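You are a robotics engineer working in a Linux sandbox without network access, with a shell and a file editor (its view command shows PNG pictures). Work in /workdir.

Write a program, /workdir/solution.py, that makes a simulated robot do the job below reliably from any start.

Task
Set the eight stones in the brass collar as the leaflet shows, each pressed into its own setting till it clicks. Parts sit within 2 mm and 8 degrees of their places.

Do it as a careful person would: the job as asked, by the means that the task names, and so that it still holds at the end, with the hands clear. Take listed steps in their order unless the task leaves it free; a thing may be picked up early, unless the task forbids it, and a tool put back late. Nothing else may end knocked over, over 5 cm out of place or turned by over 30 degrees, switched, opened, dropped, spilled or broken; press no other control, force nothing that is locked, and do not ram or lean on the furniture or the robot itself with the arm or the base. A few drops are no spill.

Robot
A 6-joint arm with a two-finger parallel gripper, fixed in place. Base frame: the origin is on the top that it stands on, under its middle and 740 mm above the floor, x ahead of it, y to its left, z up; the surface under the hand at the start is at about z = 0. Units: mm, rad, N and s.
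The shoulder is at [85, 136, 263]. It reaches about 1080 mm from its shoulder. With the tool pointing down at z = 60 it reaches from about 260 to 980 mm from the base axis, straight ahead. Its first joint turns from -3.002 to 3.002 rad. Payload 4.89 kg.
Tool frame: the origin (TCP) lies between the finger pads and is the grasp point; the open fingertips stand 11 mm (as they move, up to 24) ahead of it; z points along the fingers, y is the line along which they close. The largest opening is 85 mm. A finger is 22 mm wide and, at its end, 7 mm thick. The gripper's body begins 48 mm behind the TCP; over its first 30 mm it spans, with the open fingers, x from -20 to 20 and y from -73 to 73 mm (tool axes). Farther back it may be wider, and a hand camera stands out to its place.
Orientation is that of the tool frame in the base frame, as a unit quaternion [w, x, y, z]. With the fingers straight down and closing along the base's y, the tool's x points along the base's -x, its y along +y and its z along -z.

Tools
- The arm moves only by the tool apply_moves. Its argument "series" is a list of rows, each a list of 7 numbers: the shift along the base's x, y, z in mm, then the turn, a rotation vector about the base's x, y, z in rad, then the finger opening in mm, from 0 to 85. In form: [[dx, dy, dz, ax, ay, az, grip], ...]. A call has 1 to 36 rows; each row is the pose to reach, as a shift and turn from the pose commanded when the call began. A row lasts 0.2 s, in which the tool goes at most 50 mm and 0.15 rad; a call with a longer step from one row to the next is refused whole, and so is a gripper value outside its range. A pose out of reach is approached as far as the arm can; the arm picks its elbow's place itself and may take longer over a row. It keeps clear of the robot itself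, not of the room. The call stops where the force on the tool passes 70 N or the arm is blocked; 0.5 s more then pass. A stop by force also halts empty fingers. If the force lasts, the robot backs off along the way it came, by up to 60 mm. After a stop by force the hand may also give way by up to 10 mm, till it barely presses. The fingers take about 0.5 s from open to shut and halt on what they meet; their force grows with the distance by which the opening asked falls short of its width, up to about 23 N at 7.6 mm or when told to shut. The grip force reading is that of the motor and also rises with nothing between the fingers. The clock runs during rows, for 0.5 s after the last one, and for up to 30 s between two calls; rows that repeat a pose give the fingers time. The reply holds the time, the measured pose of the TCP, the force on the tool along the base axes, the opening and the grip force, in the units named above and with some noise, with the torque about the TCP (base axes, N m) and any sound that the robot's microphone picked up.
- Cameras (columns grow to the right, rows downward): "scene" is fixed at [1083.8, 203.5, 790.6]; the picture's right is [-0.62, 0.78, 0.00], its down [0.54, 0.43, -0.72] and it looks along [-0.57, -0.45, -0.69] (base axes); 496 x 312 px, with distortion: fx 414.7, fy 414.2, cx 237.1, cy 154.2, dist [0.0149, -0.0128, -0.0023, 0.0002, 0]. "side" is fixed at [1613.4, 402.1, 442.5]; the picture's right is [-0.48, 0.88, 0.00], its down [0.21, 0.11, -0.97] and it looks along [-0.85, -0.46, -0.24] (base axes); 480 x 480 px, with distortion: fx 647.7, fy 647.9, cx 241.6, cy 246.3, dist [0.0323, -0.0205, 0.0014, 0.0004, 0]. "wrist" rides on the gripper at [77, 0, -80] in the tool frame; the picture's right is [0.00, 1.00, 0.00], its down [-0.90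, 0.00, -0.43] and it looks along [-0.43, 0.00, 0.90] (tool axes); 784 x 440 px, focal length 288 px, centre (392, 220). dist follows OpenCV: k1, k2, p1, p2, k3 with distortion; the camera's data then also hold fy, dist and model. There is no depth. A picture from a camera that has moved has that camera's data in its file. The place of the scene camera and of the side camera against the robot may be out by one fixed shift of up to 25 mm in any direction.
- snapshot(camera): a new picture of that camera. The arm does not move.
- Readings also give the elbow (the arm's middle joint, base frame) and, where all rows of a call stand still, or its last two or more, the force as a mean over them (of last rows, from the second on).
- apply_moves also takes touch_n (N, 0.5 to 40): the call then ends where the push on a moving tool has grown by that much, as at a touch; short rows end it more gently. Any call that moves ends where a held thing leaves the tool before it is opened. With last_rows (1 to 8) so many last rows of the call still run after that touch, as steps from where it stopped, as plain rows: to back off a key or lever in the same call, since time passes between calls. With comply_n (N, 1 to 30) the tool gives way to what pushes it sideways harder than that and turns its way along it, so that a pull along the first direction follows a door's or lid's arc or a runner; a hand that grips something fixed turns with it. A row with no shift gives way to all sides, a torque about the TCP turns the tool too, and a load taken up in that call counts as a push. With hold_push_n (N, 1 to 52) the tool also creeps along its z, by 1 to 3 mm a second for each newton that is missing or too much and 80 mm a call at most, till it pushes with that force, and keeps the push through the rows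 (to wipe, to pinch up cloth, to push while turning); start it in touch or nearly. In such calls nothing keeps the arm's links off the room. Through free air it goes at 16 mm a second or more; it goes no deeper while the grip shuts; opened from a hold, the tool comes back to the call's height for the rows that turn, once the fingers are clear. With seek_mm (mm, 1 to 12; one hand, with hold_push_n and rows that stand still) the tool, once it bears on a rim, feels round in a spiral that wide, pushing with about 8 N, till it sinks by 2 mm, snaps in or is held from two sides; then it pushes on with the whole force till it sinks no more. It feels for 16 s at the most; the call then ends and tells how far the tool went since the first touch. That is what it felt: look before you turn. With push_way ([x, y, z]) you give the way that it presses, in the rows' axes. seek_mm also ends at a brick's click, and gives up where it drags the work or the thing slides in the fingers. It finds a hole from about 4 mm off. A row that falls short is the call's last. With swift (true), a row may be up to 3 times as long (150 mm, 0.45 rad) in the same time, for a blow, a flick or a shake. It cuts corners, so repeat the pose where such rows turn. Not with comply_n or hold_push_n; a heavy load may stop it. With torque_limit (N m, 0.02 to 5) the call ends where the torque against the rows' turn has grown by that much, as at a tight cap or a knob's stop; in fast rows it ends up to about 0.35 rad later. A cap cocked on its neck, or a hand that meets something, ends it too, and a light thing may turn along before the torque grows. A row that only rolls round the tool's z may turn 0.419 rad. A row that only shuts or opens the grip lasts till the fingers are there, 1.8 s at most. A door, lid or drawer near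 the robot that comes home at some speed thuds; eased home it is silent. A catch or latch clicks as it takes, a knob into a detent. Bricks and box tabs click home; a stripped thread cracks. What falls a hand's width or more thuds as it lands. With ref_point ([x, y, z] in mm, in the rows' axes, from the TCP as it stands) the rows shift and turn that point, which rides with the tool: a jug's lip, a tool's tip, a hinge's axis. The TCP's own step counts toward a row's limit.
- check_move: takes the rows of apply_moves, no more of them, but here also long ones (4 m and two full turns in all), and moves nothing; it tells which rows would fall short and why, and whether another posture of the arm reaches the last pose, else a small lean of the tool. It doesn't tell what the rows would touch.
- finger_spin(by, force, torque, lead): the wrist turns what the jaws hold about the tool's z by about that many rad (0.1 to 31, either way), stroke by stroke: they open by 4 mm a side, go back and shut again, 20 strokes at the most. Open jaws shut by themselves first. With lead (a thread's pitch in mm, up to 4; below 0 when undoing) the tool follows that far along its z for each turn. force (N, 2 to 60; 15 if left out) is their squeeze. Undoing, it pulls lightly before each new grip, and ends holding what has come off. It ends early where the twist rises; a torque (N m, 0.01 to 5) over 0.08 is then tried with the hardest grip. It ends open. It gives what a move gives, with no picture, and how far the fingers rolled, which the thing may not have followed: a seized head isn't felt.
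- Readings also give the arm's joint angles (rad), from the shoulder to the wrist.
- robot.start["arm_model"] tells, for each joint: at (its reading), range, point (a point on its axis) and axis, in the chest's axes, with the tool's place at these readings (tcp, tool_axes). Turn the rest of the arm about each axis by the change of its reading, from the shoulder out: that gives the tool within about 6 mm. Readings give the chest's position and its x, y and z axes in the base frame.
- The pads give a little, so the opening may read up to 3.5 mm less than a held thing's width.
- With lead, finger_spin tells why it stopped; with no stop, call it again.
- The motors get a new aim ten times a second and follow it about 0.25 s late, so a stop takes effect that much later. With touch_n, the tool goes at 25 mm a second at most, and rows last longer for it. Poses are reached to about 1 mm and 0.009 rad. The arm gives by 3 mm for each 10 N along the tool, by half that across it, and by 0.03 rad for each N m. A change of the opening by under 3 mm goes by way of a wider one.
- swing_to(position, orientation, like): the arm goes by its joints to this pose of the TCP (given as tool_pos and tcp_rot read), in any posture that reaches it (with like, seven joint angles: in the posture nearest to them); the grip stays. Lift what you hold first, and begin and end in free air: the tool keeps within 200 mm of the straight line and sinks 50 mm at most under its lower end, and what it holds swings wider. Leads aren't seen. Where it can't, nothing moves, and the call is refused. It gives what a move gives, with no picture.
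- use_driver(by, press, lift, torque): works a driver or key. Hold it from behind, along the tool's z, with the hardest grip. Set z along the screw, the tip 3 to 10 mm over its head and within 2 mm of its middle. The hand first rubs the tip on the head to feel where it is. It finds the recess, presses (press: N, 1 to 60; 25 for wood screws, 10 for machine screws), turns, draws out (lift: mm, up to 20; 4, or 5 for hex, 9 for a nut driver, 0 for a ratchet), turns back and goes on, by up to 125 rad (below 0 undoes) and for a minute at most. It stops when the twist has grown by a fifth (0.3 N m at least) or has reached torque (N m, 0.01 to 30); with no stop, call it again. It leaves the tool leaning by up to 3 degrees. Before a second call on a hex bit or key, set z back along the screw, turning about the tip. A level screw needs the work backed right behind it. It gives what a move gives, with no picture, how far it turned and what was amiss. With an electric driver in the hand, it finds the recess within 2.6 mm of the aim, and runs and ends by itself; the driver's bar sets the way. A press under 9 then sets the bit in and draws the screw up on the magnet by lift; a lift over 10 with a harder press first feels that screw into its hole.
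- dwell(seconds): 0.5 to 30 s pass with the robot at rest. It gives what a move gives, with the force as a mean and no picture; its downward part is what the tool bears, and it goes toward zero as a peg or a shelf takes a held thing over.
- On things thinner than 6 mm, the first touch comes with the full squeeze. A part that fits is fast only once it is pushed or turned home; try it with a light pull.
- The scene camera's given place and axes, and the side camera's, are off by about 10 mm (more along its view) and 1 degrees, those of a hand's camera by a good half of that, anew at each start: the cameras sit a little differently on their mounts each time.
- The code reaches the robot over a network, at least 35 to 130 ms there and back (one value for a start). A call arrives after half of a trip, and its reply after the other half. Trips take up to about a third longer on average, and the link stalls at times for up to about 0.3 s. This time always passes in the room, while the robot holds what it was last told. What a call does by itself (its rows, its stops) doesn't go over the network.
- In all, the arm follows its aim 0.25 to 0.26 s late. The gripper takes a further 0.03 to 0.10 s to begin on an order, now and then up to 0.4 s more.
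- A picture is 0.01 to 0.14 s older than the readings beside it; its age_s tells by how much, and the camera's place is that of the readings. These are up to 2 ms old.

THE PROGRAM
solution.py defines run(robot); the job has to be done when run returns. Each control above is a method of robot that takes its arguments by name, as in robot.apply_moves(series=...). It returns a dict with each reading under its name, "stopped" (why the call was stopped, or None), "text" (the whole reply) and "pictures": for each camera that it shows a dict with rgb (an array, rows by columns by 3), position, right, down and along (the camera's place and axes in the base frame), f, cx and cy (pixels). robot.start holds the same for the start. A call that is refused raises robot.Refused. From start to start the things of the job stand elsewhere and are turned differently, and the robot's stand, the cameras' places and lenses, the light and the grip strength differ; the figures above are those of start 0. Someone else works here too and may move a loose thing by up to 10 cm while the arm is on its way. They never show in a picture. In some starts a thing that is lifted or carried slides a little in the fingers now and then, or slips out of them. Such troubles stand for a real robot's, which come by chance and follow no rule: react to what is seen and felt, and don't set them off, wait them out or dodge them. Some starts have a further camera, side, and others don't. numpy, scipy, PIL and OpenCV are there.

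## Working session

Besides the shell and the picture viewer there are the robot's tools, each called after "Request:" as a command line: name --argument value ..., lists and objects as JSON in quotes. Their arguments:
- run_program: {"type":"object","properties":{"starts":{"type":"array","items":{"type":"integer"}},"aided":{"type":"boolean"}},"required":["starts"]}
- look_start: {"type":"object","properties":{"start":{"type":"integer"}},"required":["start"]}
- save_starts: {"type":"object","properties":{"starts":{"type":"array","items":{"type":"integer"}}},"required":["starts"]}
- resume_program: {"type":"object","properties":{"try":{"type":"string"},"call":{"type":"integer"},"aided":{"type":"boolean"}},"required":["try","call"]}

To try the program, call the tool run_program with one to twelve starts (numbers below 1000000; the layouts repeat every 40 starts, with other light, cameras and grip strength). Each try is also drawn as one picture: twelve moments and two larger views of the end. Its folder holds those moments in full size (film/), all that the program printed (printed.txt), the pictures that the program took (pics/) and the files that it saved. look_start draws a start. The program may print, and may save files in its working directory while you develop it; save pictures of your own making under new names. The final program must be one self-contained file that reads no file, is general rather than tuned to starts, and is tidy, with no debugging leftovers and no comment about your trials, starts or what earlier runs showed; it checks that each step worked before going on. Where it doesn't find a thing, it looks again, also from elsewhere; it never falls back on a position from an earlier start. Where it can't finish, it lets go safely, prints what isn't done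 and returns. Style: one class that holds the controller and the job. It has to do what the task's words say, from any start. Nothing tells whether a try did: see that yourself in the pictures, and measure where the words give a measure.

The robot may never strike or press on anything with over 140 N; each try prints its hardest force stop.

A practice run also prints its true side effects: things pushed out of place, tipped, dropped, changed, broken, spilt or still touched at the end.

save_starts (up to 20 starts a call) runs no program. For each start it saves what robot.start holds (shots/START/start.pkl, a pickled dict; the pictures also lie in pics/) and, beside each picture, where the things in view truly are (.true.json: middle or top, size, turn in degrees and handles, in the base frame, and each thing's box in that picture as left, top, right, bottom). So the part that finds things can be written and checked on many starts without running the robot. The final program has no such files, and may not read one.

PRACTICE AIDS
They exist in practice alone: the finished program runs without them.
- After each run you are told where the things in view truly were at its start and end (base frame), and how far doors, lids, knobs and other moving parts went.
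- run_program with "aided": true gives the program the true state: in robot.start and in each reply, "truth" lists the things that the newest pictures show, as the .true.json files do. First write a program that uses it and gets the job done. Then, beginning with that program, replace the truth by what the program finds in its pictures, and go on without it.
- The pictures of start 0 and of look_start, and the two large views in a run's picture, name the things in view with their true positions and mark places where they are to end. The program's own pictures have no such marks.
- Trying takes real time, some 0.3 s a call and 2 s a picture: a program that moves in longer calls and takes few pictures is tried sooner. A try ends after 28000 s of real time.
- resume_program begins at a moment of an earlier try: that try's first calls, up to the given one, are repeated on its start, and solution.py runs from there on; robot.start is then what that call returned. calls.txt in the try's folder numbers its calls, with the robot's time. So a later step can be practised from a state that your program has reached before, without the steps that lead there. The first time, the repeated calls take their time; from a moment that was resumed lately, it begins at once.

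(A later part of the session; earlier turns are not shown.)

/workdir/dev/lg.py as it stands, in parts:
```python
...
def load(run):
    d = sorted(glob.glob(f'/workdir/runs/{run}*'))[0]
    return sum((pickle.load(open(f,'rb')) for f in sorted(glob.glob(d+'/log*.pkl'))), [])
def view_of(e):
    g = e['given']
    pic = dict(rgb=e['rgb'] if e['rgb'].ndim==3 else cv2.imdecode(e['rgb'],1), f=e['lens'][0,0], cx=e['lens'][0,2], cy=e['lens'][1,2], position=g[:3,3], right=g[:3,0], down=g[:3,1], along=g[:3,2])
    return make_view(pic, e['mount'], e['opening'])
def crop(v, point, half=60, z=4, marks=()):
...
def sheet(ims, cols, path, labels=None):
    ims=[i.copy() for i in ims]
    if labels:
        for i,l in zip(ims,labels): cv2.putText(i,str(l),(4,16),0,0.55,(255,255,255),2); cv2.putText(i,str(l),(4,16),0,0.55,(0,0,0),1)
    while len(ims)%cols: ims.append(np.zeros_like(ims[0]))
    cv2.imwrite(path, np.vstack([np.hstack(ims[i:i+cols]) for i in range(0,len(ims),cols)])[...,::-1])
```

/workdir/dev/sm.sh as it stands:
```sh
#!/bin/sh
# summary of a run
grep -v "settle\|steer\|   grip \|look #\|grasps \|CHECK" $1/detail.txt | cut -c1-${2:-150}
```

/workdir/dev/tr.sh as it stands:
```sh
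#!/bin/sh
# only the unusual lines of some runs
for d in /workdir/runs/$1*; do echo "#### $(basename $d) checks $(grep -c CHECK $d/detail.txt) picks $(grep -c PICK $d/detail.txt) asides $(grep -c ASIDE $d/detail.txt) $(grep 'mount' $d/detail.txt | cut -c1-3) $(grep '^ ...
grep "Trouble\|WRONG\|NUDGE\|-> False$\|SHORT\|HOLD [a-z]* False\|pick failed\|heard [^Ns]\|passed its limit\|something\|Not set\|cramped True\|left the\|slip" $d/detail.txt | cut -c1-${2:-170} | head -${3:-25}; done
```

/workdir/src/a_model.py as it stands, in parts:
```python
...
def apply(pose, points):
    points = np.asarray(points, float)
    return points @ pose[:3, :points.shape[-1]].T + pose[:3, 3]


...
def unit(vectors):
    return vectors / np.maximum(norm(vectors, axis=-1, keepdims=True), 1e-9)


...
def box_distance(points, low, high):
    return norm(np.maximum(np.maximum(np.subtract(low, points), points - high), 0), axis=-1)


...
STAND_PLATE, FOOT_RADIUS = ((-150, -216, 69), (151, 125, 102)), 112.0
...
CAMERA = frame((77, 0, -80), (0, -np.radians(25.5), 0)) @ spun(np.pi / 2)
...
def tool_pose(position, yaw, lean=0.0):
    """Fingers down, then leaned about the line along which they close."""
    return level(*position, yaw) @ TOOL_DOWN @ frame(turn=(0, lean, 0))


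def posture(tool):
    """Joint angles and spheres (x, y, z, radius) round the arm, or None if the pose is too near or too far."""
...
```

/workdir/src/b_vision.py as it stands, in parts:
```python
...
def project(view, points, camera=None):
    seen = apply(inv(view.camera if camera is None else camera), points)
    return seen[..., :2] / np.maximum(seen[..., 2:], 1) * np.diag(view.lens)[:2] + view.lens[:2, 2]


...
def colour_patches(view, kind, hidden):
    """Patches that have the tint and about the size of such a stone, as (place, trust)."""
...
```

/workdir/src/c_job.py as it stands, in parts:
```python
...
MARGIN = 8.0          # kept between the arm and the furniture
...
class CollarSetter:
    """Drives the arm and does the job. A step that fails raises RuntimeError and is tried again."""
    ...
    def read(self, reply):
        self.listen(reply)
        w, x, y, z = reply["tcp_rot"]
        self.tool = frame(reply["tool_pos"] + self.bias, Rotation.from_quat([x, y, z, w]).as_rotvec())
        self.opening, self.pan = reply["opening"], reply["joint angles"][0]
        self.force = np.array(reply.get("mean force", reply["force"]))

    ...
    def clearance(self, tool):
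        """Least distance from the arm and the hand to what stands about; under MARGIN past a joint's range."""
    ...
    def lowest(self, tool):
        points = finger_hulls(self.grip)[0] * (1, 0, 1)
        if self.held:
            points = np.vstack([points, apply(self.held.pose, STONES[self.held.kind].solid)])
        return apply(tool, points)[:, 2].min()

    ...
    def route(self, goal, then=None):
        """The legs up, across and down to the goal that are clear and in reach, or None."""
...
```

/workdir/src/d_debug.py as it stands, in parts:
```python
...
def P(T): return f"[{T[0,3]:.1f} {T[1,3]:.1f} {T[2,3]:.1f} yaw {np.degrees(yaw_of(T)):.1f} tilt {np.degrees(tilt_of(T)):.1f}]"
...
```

Request:
run_program --starts '[444,124,44,84,512,517,525,16,454,445,458,37]' --aided true

```text
start 444: the program ran to its end; ended at 389 s after 388 calls; force stops 0; side effects: none; picture: runs/037_start444/film.png
truly, at the start (base frame, mm): oval turquoise stone middle [-3.0, -647.0, 7.0], turned -159.0 degrees; teardrop amber stone middle [132.0, -354.0, 7.0], turned -23.0 degrees; six-sided coral stone middle [295.0, -473.0, 7.0], turned -178.0 degrees; six-sided coral stone middle [149.0, -641.0, 7.0], turned 156.0 degrees; square lapis stone middle [107.0, -840.0, 11.0], turned 94.0 degrees; square lapis stone middle [238.0, -358.0, 7.0], turned 2.0 degrees; round jade stone middle [-9.0, -774.0, 7.0], turned 168.0 degrees; round jade stone middle [-19.0, -349.0, 7.0], turned 158.0 degrees
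truly, at the end (base frame, mm): oval turquoise stone middle [145.0, -500.0, 23.0], turned 90.0 degrees; teardrop amber stone middle [188.0, -501.0, 23.0], turned 90.0 degrees; six-sided coral stone middle [132.0, -538.0, 23.0], turned 89.0 degrees; six-sided coral stone middle [132.0, -463.0, 23.0], turned 150.0 degrees; square lapis stone middle [108.0, -564.0, 23.0], turned 90.0 degrees; square lapis stone middle [109.0, -436.0, 23.0], turned 0.0 degrees; round jade stone middle [80.0, -425.0, 23.0], turned 74.0 degrees; round jade stone middle [79.0, -576.0, 23.0], turned 174.0 degrees; brass collar middle [98.0, -500.0, 17.0], turned 90.0 degrees; stone tray middle [110.0, -240.0, 5.0], turned 90.0 degrees; leaflet middle [-185.0, -451.0, 133.0], turned 98.0 degrees; stone tray middle [136.0, -785.0, 5.0], turned 69.0 degrees
All eight stones are set.
END t 389.4 clicks 8 looks 46

start 124: the program ran to its end; ended at 426 s after 429 calls; force stops 0; side effects: none; picture: runs/037_start124/film.png
truly, at the start (base frame, mm): oval turquoise stone middle [-3.0, -647.0, 7.0], turned -159.0 degrees; teardrop amber stone middle [132.0, -354.0, 7.0], turned -23.0 degrees; six-sided coral stone middle [295.0, -473.0, 7.0], turned -178.0 degrees; six-sided coral stone middle [149.0, -641.0, 7.0], turned 156.0 degrees; square lapis stone middle [107.0, -840.0, 11.0], turned 94.0 degrees; square lapis stone middle [238.0, -358.0, 7.0], turned 2.0 degrees; round jade stone middle [-9.0, -774.0, 7.0], turned 168.0 degrees; round jade stone middle [-19.0, -349.0, 7.0], turned 158.0 degrees
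truly, at the end (base frame, mm): oval turquoise stone middle [144.0, -500.0, 23.0], turned -91.0 degrees; teardrop amber stone middle [187.0, -500.0, 23.0], turned 90.0 degrees; six-sided coral stone middle [131.0, -537.0, 23.0], turned 88.0 degrees; six-sided coral stone middle [132.0, -463.0, 23.0], turned 148.0 degrees; square lapis stone middle [109.0, -436.0, 23.0], turned -1.0 degrees; square lapis stone middle [108.0, -564.0, 23.0], turned 179.0 degrees; round jade stone middle [78.0, -575.0, 23.0], turned 164.0 degrees; round jade stone middle [80.0, -424.0, 23.0], turned 81.0 degrees; brass collar middle [98.0, -499.0, 17.0], turned 89.0 degrees; stone tray middle [110.0, -240.0, 5.0], turned 90.0 degrees; leaflet middle [-185.0, -451.0, 133.0], turned 98.0 degrees; stone tray middle [136.0, -785.0, 5.0], turned 69.0 degrees
All eight stones are set.
END t 425.6 clicks 8 looks 49

start 44: the program ran to its end; ended at 426 s after 460 calls; force stops 0; side effects: none; picture: runs/037_start44/film.png
truly, at the start (base frame, mm): oval turquoise stone middle [-3.0, -647.0, 7.0], turned -159.0 degrees; teardrop amber stone middle [132.0, -354.0, 7.0], turned -23.0 degrees; six-sided coral stone middle [295.0, -473.0, 7.0], turned -178.0 degrees; six-sided coral stone middle [149.0, -641.0, 7.0], turned 156.0 degrees; square lapis stone middle [107.0, -840.0, 11.0], turned 94.0 degrees; square lapis stone middle [238.0, -358.0, 7.0], turned 2.0 degrees; round jade stone middle [-9.0, -774.0, 7.0], turned 168.0 degrees; round jade stone middle [-19.0, -349.0, 7.0], turned 158.0 degrees; pack of polishing cloths middle [-265.0, -930.0, 45.0], turned 87.0 degrees
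truly, at the end (base frame, mm): oval turquoise stone middle [144.0, -501.0, 23.0], turned 90.0 degrees; teardrop amber stone middle [187.0, -501.0, 23.0], turned 91.0 degrees; six-sided coral stone middle [132.0, -538.0, 23.0], turned 89.0 degrees; six-sided coral stone middle [132.0, -463.0, 23.0], turned -150.0 degrees; square lapis stone middle [108.0, -437.0, 23.0], turned 0.0 degrees; square lapis stone middle [108.0, -565.0, 23.0], turned 180.0 degrees; round jade stone middle [79.0, -426.0, 23.0], turned 84.0 degrees; round jade stone middle [79.0, -576.0, 23.0], turned 172.0 degrees; brass collar middle [98.0, -501.0, 17.0], turned 90.0 degrees; leaflet middle [-185.0, -451.0, 133.0], turned 98.0 degrees; stone tray middle [110.0, -240.0, 5.0], turned 90.0 degrees; stone tray middle [136.0, -785.0, 5.0], turned 69.0 degrees
All eight stones are set.
END t 426.3 clicks 8 looks 55

start 84: the program ran to its end; ended at 412 s after 416 calls; force stops 0; side effects: none; picture: runs/037_start84/film.png
truly, at the start (base frame, mm): oval turquoise stone middle [-3.0, -647.0, 7.0], turned -159.0 degrees; teardrop amber stone middle [132.0, -354.0, 7.0], turned -23.0 degrees; six-sided coral stone middle [295.0, -473.0, 7.0], turned -178.0 degrees; six-sided coral stone middle [149.0, -641.0, 7.0], turned 156.0 degrees; square lapis stone middle [107.0, -840.0, 11.0], turned 94.0 degrees; square lapis stone middle [238.0, -358.0, 7.0], turned 2.0 degrees; round jade stone middle [-9.0, -774.0, 7.0], turned 168.0 degrees; round jade stone middle [-19.0, -349.0, 7.0], turned 158.0 degrees; pack of polishing cloths middle [-265.0, -930.0, 45.0], turned 87.0 degrees
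truly, at the end (base frame, mm): oval turquoise stone middle [145.0, -499.0, 23.0], turned -91.0 degrees; teardrop amber stone middle [188.0, -499.0, 23.0], turned 90.0 degrees; six-sided coral stone middle [133.0, -537.0, 23.0], turned 90.0 degrees; six-sided coral stone middle [133.0, -462.0, 23.0], turned 150.0 degrees; square lapis stone middle [109.0, -564.0, 23.0], turned 90.0 degrees; square lapis stone middle [109.0, -435.0, 23.0], turned -89.0 degrees; round jade stone middle [80.0, -575.0, 23.0], turned -90.0 degrees; round jade stone middle [80.0, -424.0, 23.0], turned 100.0 degrees; brass collar middle [99.0, -500.0, 17.0], turned 90.0 degrees; leaflet middle [-185.0, -451.0, 133.0], turned 98.0 degrees; stone tray middle [110.0, -240.0, 5.0], turned 90.0 degrees; stone tray middle [136.0, -785.0, 5.0], turned 69.0 degrees
All eight stones are set.
END t 411.7 clicks 8 looks 52

start 512: the program ran to its end; ended at 351 s after 396 calls; force stops 0; side effects: none; picture: runs/037_start512/film.png
truly, at the start (base frame, mm): oval turquoise stone middle [322.0, -610.0, 7.0], turned 73.0 degrees; teardrop amber stone middle [311.0, -414.0, 7.0], turned -156.0 degrees; six-sided coral stone middle [181.0, -368.0, 7.0], turned -93.0 degrees; six-sided coral stone middle [302.0, -547.0, 7.0], turned 58.0 degrees; square lapis stone middle [114.0, -892.0, 7.0], turned 95.0 degrees; square lapis stone middle [298.0, -285.0, 7.0], turned -9.0 degrees; round jade stone middle [123.0, -643.0, 7.0], turned -23.0 degrees; round jade stone middle [311.0, -479.0, 7.0], turned -11.0 degrees; pack of polishing cloths middle [-215.0, -930.0, 45.0], turned 87.0 degrees; leaflet middle [-114.0, -439.0, 133.0], turned 84.0 degrees
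truly, at the end (base frame, mm): oval turquoise stone middle [193.0, -500.0, 23.0], turned 90.0 degrees; teardrop amber stone middle [236.0, -500.0, 23.0], turned 90.0 degrees; six-sided coral stone middle [181.0, -463.0, 23.0], turned -91.0 degrees; six-sided coral stone middle [181.0, -538.0, 23.0], turned 150.0 degrees; square lapis stone middle [157.0, -565.0, 23.0], turned -90.0 degrees; square lapis stone middle [157.0, -436.0, 23.0], turned -90.0 degrees; round jade stone middle [128.0, -576.0, 23.0], turned 47.0 degrees; round jade stone middle [128.0, -425.0, 23.0], turned -130.0 degrees; brass collar middle [147.0, -500.0, 17.0], turned 90.0 degrees; leaflet middle [-114.0, -439.0, 133.0], turned 84.0 degrees; stone tray middle [160.0, -240.0, 5.0], turned 90.0 degrees; stone tray middle [160.0, -760.0, 5.0], turned 90.0 degrees
All eight stones are set.
END t 351.0 clicks 8 looks 43

start 517: the program ran to its end; ended at 712 s after 748 calls; force stops 0; side effects: none; picture: runs/037_start517/film.png
truly, at the start (base frame, mm): oval turquoise stone middle [165.0, -732.0, 11.0], turned 73.0 degrees; teardrop amber stone middle [349.0, -174.0, 7.0], turned -45.0 degrees; six-sided coral stone middle [355.0, -495.0, 7.0], turned 140.0 degrees; six-sided coral stone middle [231.0, -656.0, 7.0], turned 67.0 degrees; square lapis stone middle [158.0, -826.0, 11.0], turned -62.0 degrees; square lapis stone middle [-57.0, -323.0, 7.0], turned 35.0 degrees; round jade stone middle [171.0, -866.0, 11.0], turned 104.0 degrees; round jade stone middle [370.0, -395.0, 7.0], turned 131.0 degrees; leaflet middle [-153.0, -598.0, 133.0], turned 87.0 degrees; pack of polishing cloths middle [-215.0, -930.0, 45.0], turned 87.0 degrees; stone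 tray middle [172.0, -793.0, 5.0], turned 107.0 degrees
truly, at the end (base frame, mm): oval turquoise stone middle [194.0, -499.0, 23.0], turned 90.0 degrees; teardrop amber stone middle [237.0, -499.0, 23.0], turned 90.0 degrees; six-sided coral stone middle [181.0, -537.0, 23.0], turned 90.0 degrees; six-sided coral stone middle [181.0, -462.0, 23.0], turned 92.0 degrees; square lapis stone middle [158.0, -435.0, 23.0], turned 179.0 degrees; square lapis stone middle [-57.0, -323.0, 7.0], turned 35.0 degrees; round jade stone middle [128.0, -424.0, 23.0], turned -11.0 degrees; round jade stone middle [129.0, -575.0, 23.0], turned 72.0 degrees; brass collar middle [147.0, -499.0, 17.0], turned 90.0 degrees; stone tray middle [160.0, -240.0, 5.0], turned 90.0 degrees; leaflet middle [-153.0, -598.0, 133.0], turned 87.0 degrees; stone tray middle [172.0, -793.0, 4.0], turned 107.0 degrees
Not set: lapis
END t 712.4 clicks 7 looks 130

start 525: the program ran to its end; ended at 468 s after 513 calls; force stops 0; side effects: none; picture: runs/037_start525/film.png
truly, at the start (base frame, mm): oval turquoise stone middle [197.0, -719.0, 7.0], turned 127.0 degrees; teardrop amber stone middle [10.0, -363.0, 11.0], turned -93.0 degrees; six-sided coral stone middle [277.0, -313.0, 7.0], turned 23.0 degrees; six-sided coral stone middle [409.0, -598.0, 11.0], turned 135.0 degrees; square lapis stone middle [450.0, -844.0, 7.0], turned 126.0 degrees; square lapis stone middle [33.0, -480.0, 7.0], turned 11.0 degrees; round jade stone middle [259.0, -803.0, 7.0], turned -62.0 degrees; round jade stone middle [-60.0, -518.0, 7.0], turned -175.0 degrees; stone tray middle [-10.0, -316.0, 5.0], turned 151.0 degrees; brass collar middle [175.0, -532.0, 17.0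], turned 135.0 degrees; leaflet middle [32.0, -806.0, 133.0], turned 136.0 degrees
truly, at the end (base frame, mm): oval turquoise stone middle [208.0, -499.0, 23.0], turned 135.0 degrees; teardrop amber stone middle [238.0, -469.0, 23.0], turned 136.0 degrees; six-sided coral stone middle [173.0, -482.0, 23.0], turned 76.0 degrees; six-sided coral stone middle [226.0, -534.0, 23.0], turned 15.0 degrees; square lapis stone middle [228.0, -570.0, 23.0], turned -134.0 degrees; square lapis stone middle [137.0, -480.0, 23.0], turned 46.0 degrees; round jade stone middle [109.0, -493.0, 23.0], turned 11.0 degrees; round jade stone middle [216.0, -599.0, 23.0], turned 107.0 degrees; brass collar middle [175.0, -532.0, 17.0], turned 135.0 degrees; stone tray middle [394.0, -612.0, 5.0], turned 155.0 degrees; leaflet middle [32.0, -806.0, 133.0], turned 136.0 degrees; stone tray middle [-10.0, -316.0, 5.0], turned 151.0 degrees
All eight stones are set.
END t 468.1 clicks 8 looks 56

start 16: the program ran to its end; ended at 467 s after 505 calls; force stops 0; side effects: none; picture: runs/037_start16/film.png
truly, at the start (base frame, mm): oval turquoise stone middle [632.0, -286.0, 7.0], turned 158.0 degrees; teardrop amber stone middle [344.0, -69.0, 11.0], turned -140.0 degrees; six-sided coral stone middle [601.0, -163.0, 7.0], turned 82.0 degrees; six-sided coral stone middle [750.0, -452.0, 11.0], turned 73.0 degrees; square lapis stone middle [557.0, -512.0, 7.0], turned 87.0 degrees; square lapis stone middle [265.0, -237.0, 7.0], turned 3.0 degrees; round jade stone middle [454.0, -464.0, 7.0], turned 73.0 degrees; round jade stone middle [525.0, -74.0, 7.0], turned -85.0 degrees; leaflet middle [249.0, -468.0, 133.0], turned 134.0 degrees; pack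 of brass sheet middle [-99.0, -198.0, 25.0], turned 138.0 degrees
truly, at the end (base frame, mm): oval turquoise stone middle [491.0, -215.0, 23.0], turned 134.0 degrees; teardrop amber stone middle [521.0, -185.0, 23.0], turned 134.0 degrees; six-sided coral stone middle [508.0, -251.0, 23.0], turned 15.0 degrees; six-sided coral stone middle [455.0, -198.0, 23.0], turned 135.0 degrees; square lapis stone middle [510.0, -286.0, 23.0], turned 135.0 degrees; square lapis stone middle [420.0, -196.0, 23.0], turned 46.0 degrees; round jade stone middle [498.0, -315.0, 23.0], turned 86.0 degrees; round jade stone middle [391.0, -208.0, 23.0], turned 159.0 degrees; brass collar middle [458.0, -248.0, 17.0], turned 135.0 degrees; stone tray middle [276.0, -42.0, 5.0], turned 128.0 degrees; leaflet middle [249.0, -468.0, 133.0], turned 134.0 degrees; stone tray middle [732.0, -392.0, 5.0], turned 102.0 degrees
All eight stones are set.
END t 467.3 clicks 8 looks 58

start 454: the program ran to its end; ended at 462 s after 492 calls; force stops 0; side effects: none; picture: runs/037_start454/film.png
truly, at the start (base frame, mm): oval turquoise stone middle [55.0, -709.0, 7.0], turned 18.0 degrees; teardrop amber stone middle [309.0, -358.0, 7.0], turned 45.0 degrees; six-sided coral stone middle [281.0, -261.0, 7.0], turned -97.0 degrees; six-sided coral stone middle [-19.0, -879.0, 7.0], turned -37.0 degrees; square lapis stone middle [61.0, -645.0, 7.0], turned -138.0 degrees; square lapis stone middle [147.0, -281.0, 11.0], turned 68.0 degrees; round jade stone middle [230.0, -657.0, 7.0], turned -46.0 degrees; round jade stone middle [57.0, -360.0, 7.0], turned 12.0 degrees; brass collar middle [147.0, -500.0, 17.0], turned 90.0 degrees; stone tray middle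 [152.0, -215.0, 5.0], turned 71.0 degrees
truly, at the end (base frame, mm): oval turquoise stone middle [194.0, -500.0, 23.0], turned 90.0 degrees; teardrop amber stone middle [237.0, -499.0, 23.0], turned 90.0 degrees; six-sided coral stone middle [181.0, -537.0, 23.0], turned 150.0 degrees; six-sided coral stone middle [181.0, -462.0, 23.0], turned 30.0 degrees; square lapis stone middle [158.0, -564.0, 23.0], turned 90.0 degrees; square lapis stone middle [157.0, -436.0, 23.0], turned 91.0 degrees; round jade stone middle [128.0, -425.0, 23.0], turned 17.0 degrees; round jade stone middle [129.0, -575.0, 23.0], turned -101.0 degrees; brass collar middle [147.0, -500.0, 17.0], turned 90.0 degrees; leaflet middle [-104.0, -568.0, 133.0], turned 95.0 degrees; stone tray middle [160.0, -760.0, 5.0], turned 90.0 degrees; stone tray middle [152.0, -215.0, 5.0], turned 71.0 degrees
All eight stones are set.
END t 462.3 clicks 8 looks 58

start 445: the program ran to its end; ended at 462 s after 513 calls; force stops 0; side effects: none; picture: runs/037_start445/film.png
truly, at the start (base frame, mm): oval turquoise stone middle [197.0, -719.0, 7.0], turned 127.0 degrees; teardrop amber stone middle [10.0, -363.0, 11.0], turned -93.0 degrees; six-sided coral stone middle [277.0, -313.0, 7.0], turned 23.0 degrees; six-sided coral stone middle [409.0, -598.0, 11.0], turned 135.0 degrees; square lapis stone middle [451.0, -844.0, 7.0], turned 126.0 degrees; square lapis stone middle [33.0, -480.0, 7.0], turned 11.0 degrees; round jade stone middle [259.0, -802.0, 7.0], turned -62.0 degrees; round jade stone middle [-60.0, -518.0, 7.0], turned -175.0 degrees
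truly, at the end (base frame, mm): oval turquoise stone middle [209.0, -498.0, 23.0], turned 135.0 degrees; teardrop amber stone middle [239.0, -467.0, 23.0], turned 134.0 degrees; six-sided coral stone middle [173.0, -481.0, 23.0], turned 76.0 degrees; six-sided coral stone middle [226.0, -533.0, 23.0], turned 14.0 degrees; square lapis stone middle [229.0, -569.0, 23.0], turned 135.0 degrees; square lapis stone middle [138.0, -478.0, 23.0], turned 46.0 degrees; round jade stone middle [109.0, -491.0, 23.0], turned -155.0 degrees; round jade stone middle [216.0, -597.0, 23.0], turned -63.0 degrees; brass collar middle [176.0, -531.0, 17.0], turned 135.0 degrees; stone tray middle [395.0, -612.0, 5.0], turned 155.0 degrees; leaflet middle [32.0, -806.0, 133.0], turned 136.0 degrees; stone tray middle [-9.0, -316.0, 5.0], turned 151.0 degrees
All eight stones are set.
END t 462.0 clicks 8 looks 59

start 458: the program ran to its end; ended at 422 s after 418 calls; force stops 0; side effects: none; picture: runs/037_start458/film.png
truly, at the start (base frame, mm): oval turquoise stone middle [-20.0, -824.0, 11.0], turned 8.0 degrees; teardrop amber stone middle [-12.0, -277.0, 7.0], turned 88.0 degrees; six-sided coral stone middle [281.0, -387.0, 7.0], turned -123.0 degrees; six-sided coral stone middle [188.0, -825.0, 7.0], turned 172.0 degrees; square lapis stone middle [164.0, -669.0, 7.0], turned 126.0 degrees; square lapis stone middle [112.0, -343.0, 7.0], turned -123.0 degrees; round jade stone middle [302.0, -541.0, 7.0], turned -58.0 degrees; round jade stone middle [162.0, -358.0, 7.0], turned 168.0 degrees; brass collar middle [97.0, -500.0, 17.0], turned 90.0 degrees; leaflet middle [-218.0, -515.0, 133.0], turned 87.0 degrees; stone tray middle [36.0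, -792.0, 5.0], turned 90.0 degrees; stone tray middle [110.0, -240.0, 5.0], turned 90.0 degrees
truly, at the end (base frame, mm): oval turquoise stone middle [145.0, -500.0, 23.0], turned 91.0 degrees; teardrop amber stone middle [188.0, -500.0, 23.0], turned 91.0 degrees; six-sided coral stone middle [132.0, -537.0, 23.0], turned 150.0 degrees; six-sided coral stone middle [132.0, -462.0, 23.0], turned -150.0 degrees; square lapis stone middle [108.0, -563.0, 23.0], turned 0.0 degrees; square lapis stone middle [109.0, -435.0, 23.0], turned -90.0 degrees; round jade stone middle [80.0, -424.0, 23.0], turned -148.0 degrees; round jade stone middle [79.0, -575.0, 23.0], turned -93.0 degrees; brass collar middle [98.0, -499.0, 17.0], turned 90.0 degrees; stone tray middle [110.0, -240.0, 5.0], turned 90.0 degrees; leaflet middle [-218.0, -515.0, 133.0], turned 87.0 degrees; stone tray middle [36.0, -792.0, 5.0], turned 90.0 degrees
All eight stones are set.
END t 422.4 clicks 8 looks 48

start 37: the program ran to its end; ended at 460 s after 489 calls; force stops 0; side effects: none; picture: runs/037_start37/film.png
truly, at the start (base frame, mm): oval turquoise stone middle [165.0, -732.0, 11.0], turned 73.0 degrees; teardrop amber stone middle [349.0, -174.0, 7.0], turned -45.0 degrees; six-sided coral stone middle [355.0, -495.0, 7.0], turned 140.0 degrees; six-sided coral stone middle [231.0, -656.0, 7.0], turned 67.0 degrees; square lapis stone middle [158.0, -826.0, 11.0], turned -62.0 degrees; square lapis stone middle [-57.0, -323.0, 7.0], turned 35.0 degrees; round jade stone middle [171.0, -866.0, 11.0], turned 104.0 degrees; round jade stone middle [370.0, -395.0, 7.0], turned 131.0 degrees; leaflet middle [-153.0, -598.0, 133.0], turned 87.0 degrees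; brass collar middle [147.0, -500.0, 17.0], turned 90.0 degrees; stone tray middle [172.0, -793.0, 5.0], turned 107.0 degrees
truly, at the end (base frame, mm): oval turquoise stone middle [195.0, -501.0, 23.0], turned 91.0 degrees; teardrop amber stone middle [238.0, -501.0, 23.0], turned 90.0 degrees; six-sided coral stone middle [183.0, -538.0, 23.0], turned -149.0 degrees; six-sided coral stone middle [183.0, -463.0, 23.0], turned 89.0 degrees; square lapis stone middle [159.0, -565.0, 23.0], turned 90.0 degrees; square lapis stone middle [159.0, -436.0, 23.0], turned 180.0 degrees; round jade stone middle [130.0, -425.0, 23.0], turned -41.0 degrees; round jade stone middle [130.0, -576.0, 23.0], turned 118.0 degrees; brass collar middle [149.0, -500.0, 17.0], turned 90.0 degrees; stone tray middle [160.0, -240.0, 5.0], turned 90.0 degrees; stone tray middle [172.0, -793.0, 5.0], turned 107.0 degrees; leaflet middle [-153.0, -598.0, 133.0], turned 87.0 degrees
All eight stones are set.
END t 459.6 clicks 8 looks 57
```

```bash
cd /workdir; sh dev/tr.sh 037 150 8; sh dev/sm.sh runs/037_start517 170 | grep -n "lapis" | head -10; grep -n "== t.*lapis" runs/037_start517/detail.txt | head -4
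```

```text
#### 037_start124 checks 0 picks 9 asides 1 10  ] 215.0 [
   t=412.7 heard pop stop  z 45.3 F [-0.1, -0.2, 0.8] op 27.4
#### 037_start16 checks 0 picks 12 asides 2 10  ] 215.0 [
   t=167.7 heard None stop stopped in row 9: the held thing left the tool; the commande z 68.3 F [-0.6, 0.8, -0.6] op 15.9
Trouble: stopped in row 9: the held thing left the tool
   t=203.7 heard None stop stopped in row 3: the held thing left the tool; the commande z 56.4 F [0.1, 0.0, -0.8] op 9.8
      pick failed: op 9.8 width 23.6 off [ 0.81 -0.44 11.18]
Trouble: stopped in row 3: the held thing left the tool
   t=308.5 heard None stop stopped in row 1: the held thing left the tool; the commande z 39.6 F [0.4, -1.1, -0.4] op 8.6
Trouble: stopped in row 1: the held thing left the tool
#### 037_start37 checks 0 picks 11 asides 3 10  ] 215.0 [
      HOLD amber False moved [1.67 0.53 0.  ] turn -1.7 q 0.60
   t=146.6 heard None stop stopped in row 1: the held thing left the tool; the commande z 57.9 F [0.0, -0.7, -0.7] op 9.1
Trouble: stopped in row 1: the held thing left the tool
#### 037_start44 checks 0 picks 11 asides 2 10  ] 215.0 [
   t=145.2 heard None stop stopped in row 1: the held thing left the tool; the commande z 70.8 F [0.8, -0.6, 0.0] op 10.5
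Trouble: stopped in row 1: the held thing left the tool
      HOLD lapis False moved [ 1.48 -0.26  0.  ] turn -0.3 q 0.51
#### 037_start444 checks 0 picks 9 asides 1 10  ] 215.0 [
#### 037_start445 checks 0 picks 13 asides 5 10  ] 215.0 [
      HOLD coral False moved [ 2.12 -0.35  0.  ] turn -0.9 q 0.65
#### 037_start454 checks 0 picks 12 asides 3 10  ] 215.0 [
   t=273.5 heard None stop stopped in row 1: the held thing left the tool; the commande z 67.1 F [-0.6, 0.4, -0.6] op 8.4
Trouble: stopped in row 1: the held thing left the tool
   t=389.4 heard pop stop  z 45.2 F [-0.3, 0.6, -0.3] op 27.5
#### 037_start458 checks 0 picks 9 asides 1 10  ] 215.0 [
#### 037_start512 checks 0 picks 8 asides 0 10  ] 215.0 [
   t=214.4 heard pop stop  z 44.7 F [0.0, 0.9, -0.1] op 29.8
   t=262.7 heard pop stop  z 44.6 F [-0.2, -0.1, 0.2] op 29.6
#### 037_start517 checks 0 picks 7 asides 0 10  ] 215.0 [
Trouble: no loose lapis stone is in sight
Trouble: no loose lapis stone is in sight
Trouble: no loose lapis stone is in sight
Trouble: no loose lapis stone is in sight
Not set: lapis
#### 037_start525 checks 0 picks 12 asides 4 10  ] 215.0 [
   t=174.9 heard pop stop  z 44.7 F [0.0, -0.3, 0.2] op 34.2
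#### 037_start84 checks 0 picks 9 asides 1 10  ] 215.0 [
43:== t=203.2 lapis clicks 4
44:      MEASURE lapis tilt 2 q 0.96 0.2s
46:      refit lapis n=2 [157.5 -825.4 4.0 yaw 27.4 tilt 0.0] q 0.94 (free z 4.8 tilt 2 q 0.96) | err [-0.5  0.6 -0.5] tilt 0
47:      refit lapis n=3 [157.5 -825.4 4.0 yaw 27.5 tilt 0.0] q 0.90 (free z 5.0 tilt 1 q 0.90) | err [-0.5  0.6 -0.5] tilt 0
50:      HOLD lapis True moved [-0.53 -0.39 -0.  ] turn -1.4 q 0.84
53:== t=252.4 lapis clicks 5
54:Trouble: no loose lapis stone is in sight
55:== t=341.0 lapis clicks 5
56:Trouble: no loose lapis stone is in sight
57:== t=435.0 lapis clicks 5
134:== t=203.2 lapis clicks 4
167:== t=252.4 lapis clicks 5
191:== t=341.0 lapis clicks 5
215:== t=435.0 lapis clicks 5
```

```bash
cd /workdir && sed -n '1,16p;167,191p' runs/037_start517/detail.txt | cut -c1-600; grep "^leaflet" runs/037_start37/detail.txt | cut -c1-600; cat > dev/y5.py <<'E'
exec(open('/workdir/dev/lg.py').read())
np.set_printoptions(suppress=True, precision=1, linewidth=200)
L=load('037_start517'); P=np.array([-57,-323,7.])
ims=[];lab=[]
for k,e in enumerate(L[:60]):
    v=view_of(e); px=project(v,P[None])[0]
    if 10<px[0]<774 and 10<px[1]<430 and apply(inv(v.camera),P)[2]>0:
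        pa=[(p.round(),round(t,2)) for p,t in colour_patches(v,'lapis',v.hand)]
        print(k,e['caller'],v.camera[:3,3],px,pa)
        ims.append(crop(v,P,30,3)); lab.append(k)
sheet(ims[:21],7,'dev/o.png',lab)
E
python dev/y5.py
```

```text
    look #0 t=14.3 look_at/find_board tool [ 139.3  -464.75  252.74]
    look #1 t=17.6 look_at/calibrate tool [ 151.46 -696.85  302.68]
    look #2 t=21.2 look_at/calibrate tool [ 157.43 -350.83  307.86]
    look #3 t=24.5 look_at/calibrate tool [ 161.82 -412.06  106.3 ]
    look #4 t=27.3 look_at/calibrate tool [ 161.26 -580.21  112.34]
    look #5 t=30.8 look_at/calibrate tool [ 122.4  -530.21  106.08]
    look #6 t=34.3 look_at/calibrate tool [ 245.1  -500.21   85.51]
    look #7 t=38.7 look_at/calibrate tool [ 183.53 -533.79   81.7 ]
    look #8 t=43.0 look_at/calibrate tool [ 215.6  -582.28  109.41]
    look #9 t=45.8 look_at/calibrate tool [ 213.87 -419.09  110.96]
10 mount [ 2.1  -1.54  0.12] [ 4.85 -1.21  3.87] collar [147.4 -499.4 17.0 yaw -90.0 tilt 0.0]
leaflet [-58.7 -595.3 0.6 yaw -91.5 tilt 0.0] 215.0 [96.0 -206.0 0.0 yaw -1.5 tilt 0.0] [('turquoise', [163.0, -736.0], 0.73), ('amber', [349.0, -175.0], 0.78), ('coral', [230.0, -657.0], 0.65), ('coral', [354.0, -495.0], 0.71), ('lapis', [-57.0, -324.0], 0.58), ('lapis', [156.0, -832.0], 0.72), ('jade', [171.0, -870.0], 0.56), ('jade', [369.0, -396.0], 0.67)]
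== t=45.8 turquoise clicks 0
    look #10 t=50.8 look_at/inspect tool [ 212.27 -739.55   92.16]
    look #11 t=53.5 look_at/look_aslant tool [ 129.69 -752.85   64.89]
      MEASURE turquoise tilt 2 q 0.96 0.3s
== t=252.4 lapis clicks 5
    look #34 t=256.2 look_at/<genexpr> tool [ 149.93 -298.    300.29]
    look #35 t=260.1 look_at/<genexpr> tool [ 152.12 -670.32  303.96]
    look #36 t=270.0 look_at/inspect tool [  32.23 -320.72   53.88]
    look #37 t=273.0 look_at/inspect tool [  31.85 -324.76   54.79]
    look #38 t=275.1 look_at/inspect tool [  32.8  -324.93   55.17]
    look #39 t=277.4 look_at/inspect tool [  32.8  -324.93   55.17]
    look #40 t=280.0 look_at/inspect tool [  45.39 -318.31   53.89]
    look #41 t=283.0 look_at/inspect tool [  32.95 -325.38   53.09]
    look #42 t=285.9 look_at/inspect tool [  32.05 -324.82   56.89]
    look #43 t=288.0 look_at/inspect tool [  31.66 -323.95   54.59]
    look #44 t=291.0 look_at/inspect tool [ 220.77 -378.42   93.87]
    look #45 t=298.7 look_at/<genexpr> tool [ 257.85 -389.74  160.54]
    look #46 t=304.5 look_at/<genexpr> tool [  56.03 -424.32  162.  ]
    look #47 t=309.3 look_at/<genexpr> tool [ 261.46 -188.47  161.17]
    look #48 t=313.3 look_at/<genexpr> tool [ 255.83 -605.92  159.45]
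    look #49 t=317.1 look_at/<genexpr> tool [  17.19 -645.9   163.43]
    look #50 t=321.1 look_at/<genexpr> tool [ 253.91 -825.61  158.16]
    look #51 t=325.6 look_at/<genexpr> tool [  -4.31 -832.35  166.72]
    look #52 t=332.6 look_at/inspect tool [ -13.46 -399.55   52.76]
    look #53 t=335.6 look_at/inspect tool [ -13.54 -399.56   54.66]
    look #54 t=337.8 look_at/inspect tool [ -12.95 -400.46   54.76]
    look #55 t=339.9 look_at/inspect tool [ -13.51 -401.62   54.66]
Trouble: no loose lapis stone is in sight
== t=341.0 lapis clicks 5
leaflet [-58.7 -595.8 0.2 yaw -91.5 tilt 0.0] 215.0 [96.0 -206.0 0.0 yaw -1.5 tilt 0.0] [('turquoise', [163.0, -737.0], 0.72), ('amber', [349.0, -176.0], 0.81), ('coral', [230.0, -657.0], 0.62), ('coral', [354.0, -496.0], 0.68), ('lapis', [-57.0, -325.0], 0.55), ('lapis', [157.0, -832.0], 0.7), ('jade', [369.0, -397.0], 0.65), ('jade', [170.0, -872.0], 0.75)]
0 look_at/find_board [ 199.1 -464.7  346.3] [287.8 340.9] [(array([ 155., -829.,    8.]), np.float64(0.74)), (array([ -63., -323.,    8.]), np.float64(0.56))]
1 look_at/calibrate [ 201.3 -696.8  399.4] [138.4 354.2] [(array([ 154., -825.,    8.]), np.float64(0.74)), (array([ -59., -325.,    8.]), np.float64(0.51))]
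2 look_at/calibrate [ 205.7 -323.   405.3] [304.6 335.2] [(array([ -53., -319.,    8.]), np.float64(0.58)), (array([ 159., -825.,    8.]), np.float64(0.71))]
3 look_at/calibrate [ 236.  -414.9  185.2] [300.6 413.2] [(array([ -58., -324.,    8.]), np.float64(0.64))]
4 look_at/calibrate [ 238.4 -583.7  190.5] [138.9 407.3] [(array([ 154., -830.,    8.]), np.float64(0.77))]
26 look_at/inspect [ -18.7 -390.9  197.9] [396.3 120.4] [(array([ -56., -323.,    8.]), np.float64(0.67)), (array([ -96., -430.,    8.]), np.float64(0.26))]
27 look_at/inspect [ -26.  -373.3  165.4] [389.2 132.6] [(array([ -56., -323.,    8.]), np.float64(0.66)), (array([-100., -441.,    8.]), np.float64(0.3))]
28 look_at/inspect [ -25.8 -371.4  161.7] [389.5 133. ] [(array([ -56., -323.,    8.]), np.float64(0.63)), (array([-101., -442.,    8.]), np.float64(0.31))]
29 look_at/inspect [ -26.9 -371.6  160.4] [391.6 130.2] [(array([ -56., -323.,    8.]), np.float64(0.63)), (array([-101., -442.,    8.]), np.float64(0.3))]
34 look_at/<genexpr> [ 173.9 -343.5  399.2] [526.4 274.5] [(array([ 155., -438.,    8.]), np.float64(0.73)), (array([ -58., -322.,    8.]), np.float64(0.63))]
36 look_at/inspect [   1.5 -318.4  161. ] [383.3 130.1] [(array([-113., -466.,    8.]), np.float64(0.32)), (array([ -56., -322.,    8.]), np.float64(0.72))]
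37 look_at/inspect [   1.1 -322.4  161.9] [390.8 131.3] [(array([-113., -464.,    8.]), np.float64(0.32)), (array([ -56., -322.,    8.]), np.float64(0.72))]
38 look_at/inspect [   2.1 -322.6  162.3] [391.1 129.9] [(array([-113., -464.,    8.]), np.float64(0.33)), (array([ -56., -322.,    8.]), np.float64(0.73))]
39 look_at/inspect [   2.1 -322.6  162.3] [391.1 129.9] [(array([-113., -464.,    8.]), np.float64(0.33)), (array([ -56., -322.,    8.]), np.float64(0.73))]
40 look_at/inspect [  15.  -316.8  161.1] [378.1 107.2] [(array([ -56., -323.,    8.]), np.float64(0.68))]
41 look_at/inspect [   2.2 -323.   160.2] [391.7 128.2] [(array([-114., -464.,    8.]), np.float64(0.34)), (array([ -56., -322.,    8.]), np.float64(0.73))]
42 look_at/inspect [   1.3 -322.5  164. ] [390.8 132.3] [(array([-112., -463.,    8.]), np.float64(0.32)), (array([ -56., -322.,    8.]), np.float64(0.73))]
43 look_at/inspect [   0.9 -321.6  161.7] [389.2 131.5] [(array([-112., -464.,    8.]), np.float64(0.32)), (array([ -56., -322.,    8.]), np.float64(0.72))]
46 look_at/<genexpr> [  31.9 -378.9  260.9] [333.   66.4] [(array([ -55., -323.,    8.]), np.float64(0.66)), (array([ 165., -439.,    8.]), np.float64(0.6))]
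52 look_at/inspect [ -26.9 -371.9  159.9] [388.  131.5] [(array([ -56., -323.,    8.]), np.float64(0.65)), (array([-100., -442.,    8.]), np.float64(0.3))]
53 look_at/inspect [ -27.  -371.9  161.8] [388.2 132.8] [(array([ -56., -323.,    8.]), np.float64(0.65)), (array([-100., -442.,    8.]), np.float64(0.29))]
54 look_at/inspect [ -26.4 -372.8  161.9] [388.1 131. ] [(array([ -56., -323.,    8.]), np.float64(0.65)), (array([-100., -441.,    8.]), np.float64(0.3))]
55 look_at/inspect [ -27.3 -374.1  161.8] [391.4 129.7] [(array([ -56., -323.,    8.]), np.float64(0.67)), (array([-100., -441.,    8.]), np.float64(0.31))]
56 look_at/<genexpr> [ 176.1 -343.3  397.6] [528.8 271.8] [(array([ 155., -438.,    8.]), np.float64(0.7)), (array([ -59., -322.,    8.]), np.float64(0.63))]
58 look_at/inspect [   1.2 -319.8  160.8] [386.9 129.4] [(array([-113., -466.,    8.]), np.float64(0.32)), (array([ -56., -322.,    8.]), np.float64(0.72))]
59 look_at/inspect [   2.7 -323.1  161.6] [390.8 128.4] [(array([-113., -464.,    8.]), np.float64(0.32)), (array([ -56., -322.,    8.]), np.float64(0.72))]
```

```bash
cd /workdir && cat > dev/y6.py <<'E'
exec(open('/workdir/dev/lg.py').read())
np.set_printoptions(suppress=True, precision=2, linewidth=200)
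class Fake:
    def __init__(s,start): s.start=start; s.n=0
    def check_move(s,series): s.n+=1; return dict(text='ok')
L=load('037_start517'); P=np.array([-57,-323,7.])
e=L[27]; v=view_of(e)
c=CollarSetter(Fake(pickle.load(open('shots/517/start.pkl','rb'))))
c.board,c.collar,c.leaflet,c.mount=e['board'],e['collar'],e['leaflet'],e['mount']; c.leaflet_half=215; c.grip=85
c.aim=c.tool=v.tool
print(c.clearance(c.aim),posture(c.aim)[0])
for above in (-0.3,0,0.3):
  for turn,lean,far in product(np.arange(12)*np.pi/6,(0,.25,-.25,.5,-.5,.75,-.75),(1,1.25)):
    tool=tool_pose((0,0,0),turn,lean); camera=tool@CAMERA@c.mount
    eye=P-camera[:3,:3]@(0,-np.sin(above),np.cos(above))*185*far
    tool[:3,3]=eye-camera[:3,3]
    if c.clearance(tool)>=MARGIN:
        print(above,round(turn,2),lean,far,tool[:3,3],'slant %.0f'%np.degrees(np.arccos(unit(eye-P)[2])),'low %.0f'%c.lowest(tool),'sight %.0f'%box_distance(np.linspace(P,eye,20),*STAND_PLATE).min(),'clear %.0f'%c.clearance(tool),c.route(tool) is not None)
E
python dev/y6.py; sed -n '/== t.*lapis/,/== t.*jade/p' runs/037_start37/detail.txt | grep -v "settle\|steer\|   grip" | cut -c1-170 | head -50
```

```text
9.686435963592785 [-1.87  0.46  2.15  2.25  1.93 -0.78]
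-0.3 2.09 -0.5 1.25 [   0.36 -419.2    50.09] slant 71 low 35 sight 124 clear 13 True
-0.3 2.62 -0.5 1 [   2.95 -355.67   35.08] slant 71 low 20 sight 124 clear 24 True
-0.3 2.62 -0.5 1.25 [  40.78 -377.63   50.09] slant 71 low 35 sight 124 clear 13 True
-0.3 3.14 -0.5 1 [  11.25 -321.32   35.08] slant 71 low 20 sight 107 clear 12 True
-0.3 3.14 -0.5 1.25 [  55.   -321.43   50.09] slant 71 low 35 sight 107 clear 25 True
-0.3 5.76 0.75 1.25 [ -52.96 -327.15  126.87] slant 1 low 111 sight 107 clear 16 True
0 0.0 0.75 1 [   2.71 -324.88   71.82] slant 18 low 56 sight 107 clear 36 True
0 0.0 0.75 1.25 [  16.81 -324.83  115.87] slant 18 low 100 sight 107 clear 39 True
0 2.09 -0.75 1.25 [  -3.73 -411.61   88.33] slant 68 low 73 sight 124 clear 28 True
0 2.62 -0.5 1 [ -19.09 -342.71   84.11] slant 54 low 69 sight 124 clear 8 True
0 2.62 -0.5 1.25 [  13.23 -361.44  111.38] slant 54 low 96 sight 124 clear 30 True
0 2.62 -0.75 1 [  -3.72 -351.59   71.15] slant 68 low 56 sight 124 clear 36 True
0 2.62 -0.75 1.25 [  33.44 -373.11   88.33] slant 68 low 73 sight 124 clear 43 True
0 3.14 -0.5 1.25 [  23.04 -321.17  111.38] slant 54 low 96 sight 107 clear 20 True
0 3.14 -0.75 1 [   3.44 -321.12   71.15] slant 68 low 56 sight 107 clear 32 True
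0 3.14 -0.75 1.25 [  46.38 -321.17   88.33] slant 68 low 73 sight 107 clear 39 True
0 5.24 0.75 1.25 [ -21.68 -387.84  115.87] slant 18 low 100 sight 120 clear 18 True
0 5.76 0.75 1 [  -6.23 -354.49   71.82] slant 18 low 56 sight 115 clear 38 True
0 5.76 0.75 1.25 [   6.01 -361.49  115.87] slant 18 low 100 sight 115 clear 48 True
0.3 0.0 0.5 1 [  38.9  -325.1    73.07] slant 21 low 58 sight 107 clear 32 True
0.3 0.0 0.5 1.25 [  55.18 -325.1   116.36] slant 21 low 101 sight 107 clear 41 True
0.3 0.0 0.75 1 [  52.26 -325.1    47.29] slant 35 low 32 sight 107 clear 22 True
0.3 0.0 0.75 1.25 [  78.75 -325.1    85.2 ] slant 35 low 70 sight 107 clear 41 True
0.3 2.09 -0.75 1.25 [ -20.98 -381.19  147.94] slant 51 low 132 sight 124 clear 19 True
0.3 2.62 -0.75 1 [ -27.84 -337.41  118.84] slant 51 low 103 sight 124 clear 31 True
0.3 2.62 -0.75 1.25 [   3.29 -355.38  147.94] slant 51 low 132 sight 124 clear 46 True
0.3 3.14 -0.75 1 [ -24.54 -320.9   118.84] slant 51 low 103 sight 107 clear 21 True
0.3 3.14 -0.75 1.25 [  11.4  -320.9   147.94] slant 51 low 132 sight 107 clear 39 True
0.3 5.24 0.5 1 [ -10.87 -407.1    73.07] slant 21 low 58 sight 121 clear 10 True
0.3 5.24 0.5 1.25 [  -2.73 -421.2   116.36] slant 21 low 101 sight 121 clear 16 True
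0.3 5.24 0.75 1 [  -4.19 -418.68   47.29] slant 35 low 32 sight 124 clear 14 True
0.3 5.24 0.75 1.25 [   9.05 -441.61   85.2 ] slant 35 low 70 sight 124 clear 39 True
0.3 5.76 0.5 1 [  25.   -372.77   73.07] slant 21 low 58 sight 117 clear 28 True
0.3 5.76 0.5 1.25 [  39.1  -380.91  116.36] slant 21 low 101 sight 117 clear 43 True
0.3 5.76 0.75 1 [  36.57 -379.45   47.29] slant 35 low 32 sight 121 clear 13 True
0.3 5.76 0.75 1.25 [  59.51 -392.7    85.2 ] slant 35 low 70 sight 121 clear 39 True
== t=247.1 lapis clicks 4
    look #36 t=250.2 look_at/inspect tool [ -10.07 -409.87   99.69]
    look #37 t=256.9 look_at/look_aslant tool [  35.97 -378.42   76.41]
      MEASURE lapis tilt 1 q 0.72 tilt 156 q 0.47 1.2s
      WAY [0.] [tilt 1 z -1.1 q [0.99 0.49]] [tilt 176 z -3.6 q [0.48 0.47]] [tilt 157 z -5.5 q [0.38 0.8 ]]
    look #38 t=260.9 look_at/look_aslant tool [  54.23 -322.63   63.92]
      WAY [0.] [tilt 1 z -0.8 q [0.97 0.63 0.49]] [tilt 174 z -3.5 q [0.59 0.31 0.39]] [tilt 156 z -5.2 q [0.36 0.51 0.92]] [tilt 6 z -1.0 q []]
      refit lapis n=2 [-57.0 -323.0 -0.0 yaw 34.3 tilt 0.0] q 0.66 (free z -1.1 tilt 1 q 0.71) | err [ 0.   0.  -0.5] tilt 0
      grasps 1 best cost 20.7 ready False open 8.0 lean 54 0.2s
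    look #39 t=269.6 approach/set_stone tool [ -42.08 -326.46   48.85]
      refit lapis n=3 [-57.0 -322.6 -0.0 yaw 34.5 tilt 0.0] q 0.64 (free z -0.9 tilt 0 q 0.68) | err [ 0.   0.4 -0.5] tilt 0
      grasps 2 best cost 17.1 ready False open 8.0 lean 48 0.2s
   t=269.6 PICK cost 17.1 ready False cramped False lean 48 tilt 0
   t=278.0 held [-11.17   0.    26.7 ] op 19.9 width 19.5
   t=278.0 ASIDE
   t=283.9 heard None stop stopped in row 6: the force on the tool changed by as much a z 44.8 F [-0.8, -0.7, 0.3] op 19.9
      aside lean 48
== t=286.4 lapis clicks 4
    look #40 t=289.9 look_at/inspect tool [ 156.27 -483.28  112.22]
    look #41 t=292.2 look_at/look_aslant tool [  64.8  -516.73   85.27]
      MEASURE lapis tilt 3 q 0.93 0.2s
      WAY [19.2] [tilt 4 z 20.6 q [0.76 0.92]] [tilt 176 z 16.5 q []]
      refit lapis n=2 [112.1 -499.3 19.2 yaw 65.3 tilt 0.0] q 0.72 (free z 20.6 tilt 4 q 0.91) | err [ 0.1  0.7 -0.3] tilt 0
      grasps 226 best cost 0.2 ready True open 8.0 lean 0 0.3s
    look #42 t=294.8 approach/set_stone tool [ 111.75 -499.64   71.28]
      refit lapis n=3 [112.0 -499.3 19.2 yaw 65.0 tilt 0.0] q 0.73 (free z 21.2 tilt 3 q 0.93) | err [ 0.   0.7 -0.3] tilt 0
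      grasps 227 best cost 0.2 ready True open 8.0 lean 0 0.3s
   t=294.8 PICK cost 0.2 ready True cramped False lean 0 tilt 0
   t=304.3 held [ 0.51  0.   27.97] op 19.9 width 19.5
    look #43 t=314.2 insert/set_stone tool [ 159.39 -435.26   53.97]
      HOLD lapis True moved [-0.15  0.08  0.  ] turn -0.1 q 0.76
      collar [148.5 -500.0 16.6 yaw -90.1 tilt 0.0] moved [[-0.3, -0.1], [-0.5, 0.1], [-0.1, 0.1]]
   t=321.2 heard snap stop  z 44.6 F [-0.8, -0.8, -0.3] op 19.9
== t=323.8 lapis clicks 5
    look #44 t=327.9 look_at/inspect tool [ 123.18 -797.99   94.79]
    look #45 t=330.4 look_at/look_aslant tool [ 171.93 -876.94   66.21]
      MEASURE lapis tilt 1 q 0.98 0.2s
      WAY [4.] [tilt 1 z 3.9 q [1.   0.97]] [tilt 179 z 0.1 q []]
      refit lapis n=2 [157.5 -825.6 4.0 yaw 27.7 tilt 0.0] q 0.98 (free z 3.9 tilt 1 q 0.98) | err [-0.5  0.4 -0.5] tilt 0
      grasps 211 best cost 0.5 ready True open 8.0 lean 0 0.3s
    look #46 t=342.3 approach/set_stone tool [ 157.31 -826.3    55.56]
      refit lapis n=3 [157.5 -825.5 4.0 yaw 27.7 tilt 0.0] q 0.86 (free z 4.0 tilt 1 q 0.87) | err [-0.5  0.5 -0.5] tilt 0
      grasps 211 best cost 0.2 ready True open 8.0 lean 0 0.3s
   t=342.3 PICK cost 0.2 ready True cramped False lean 0 tilt 0
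   t=350.9 held [ 0.83 -0.   27.77] op 20.0 width 19.5
    look #47 t=360.0 insert/set_stone tool [ 157.28 -564.93   54.11]
      HOLD lapis True moved [-0.44  0.38  0.  ] turn 0.2 q 0.75
      collar [149.0 -500.3 16.6 yaw -90.2 tilt 0.0] moved [[0.5, -0.4], [0.4, -0.3], [0.6, -0.3]]
   t=377.2 heard snap stop  z 53.5 F [0.1, -0.7, 2.8] op 0.1
   t=378.3 PRESS lapis -> True
```

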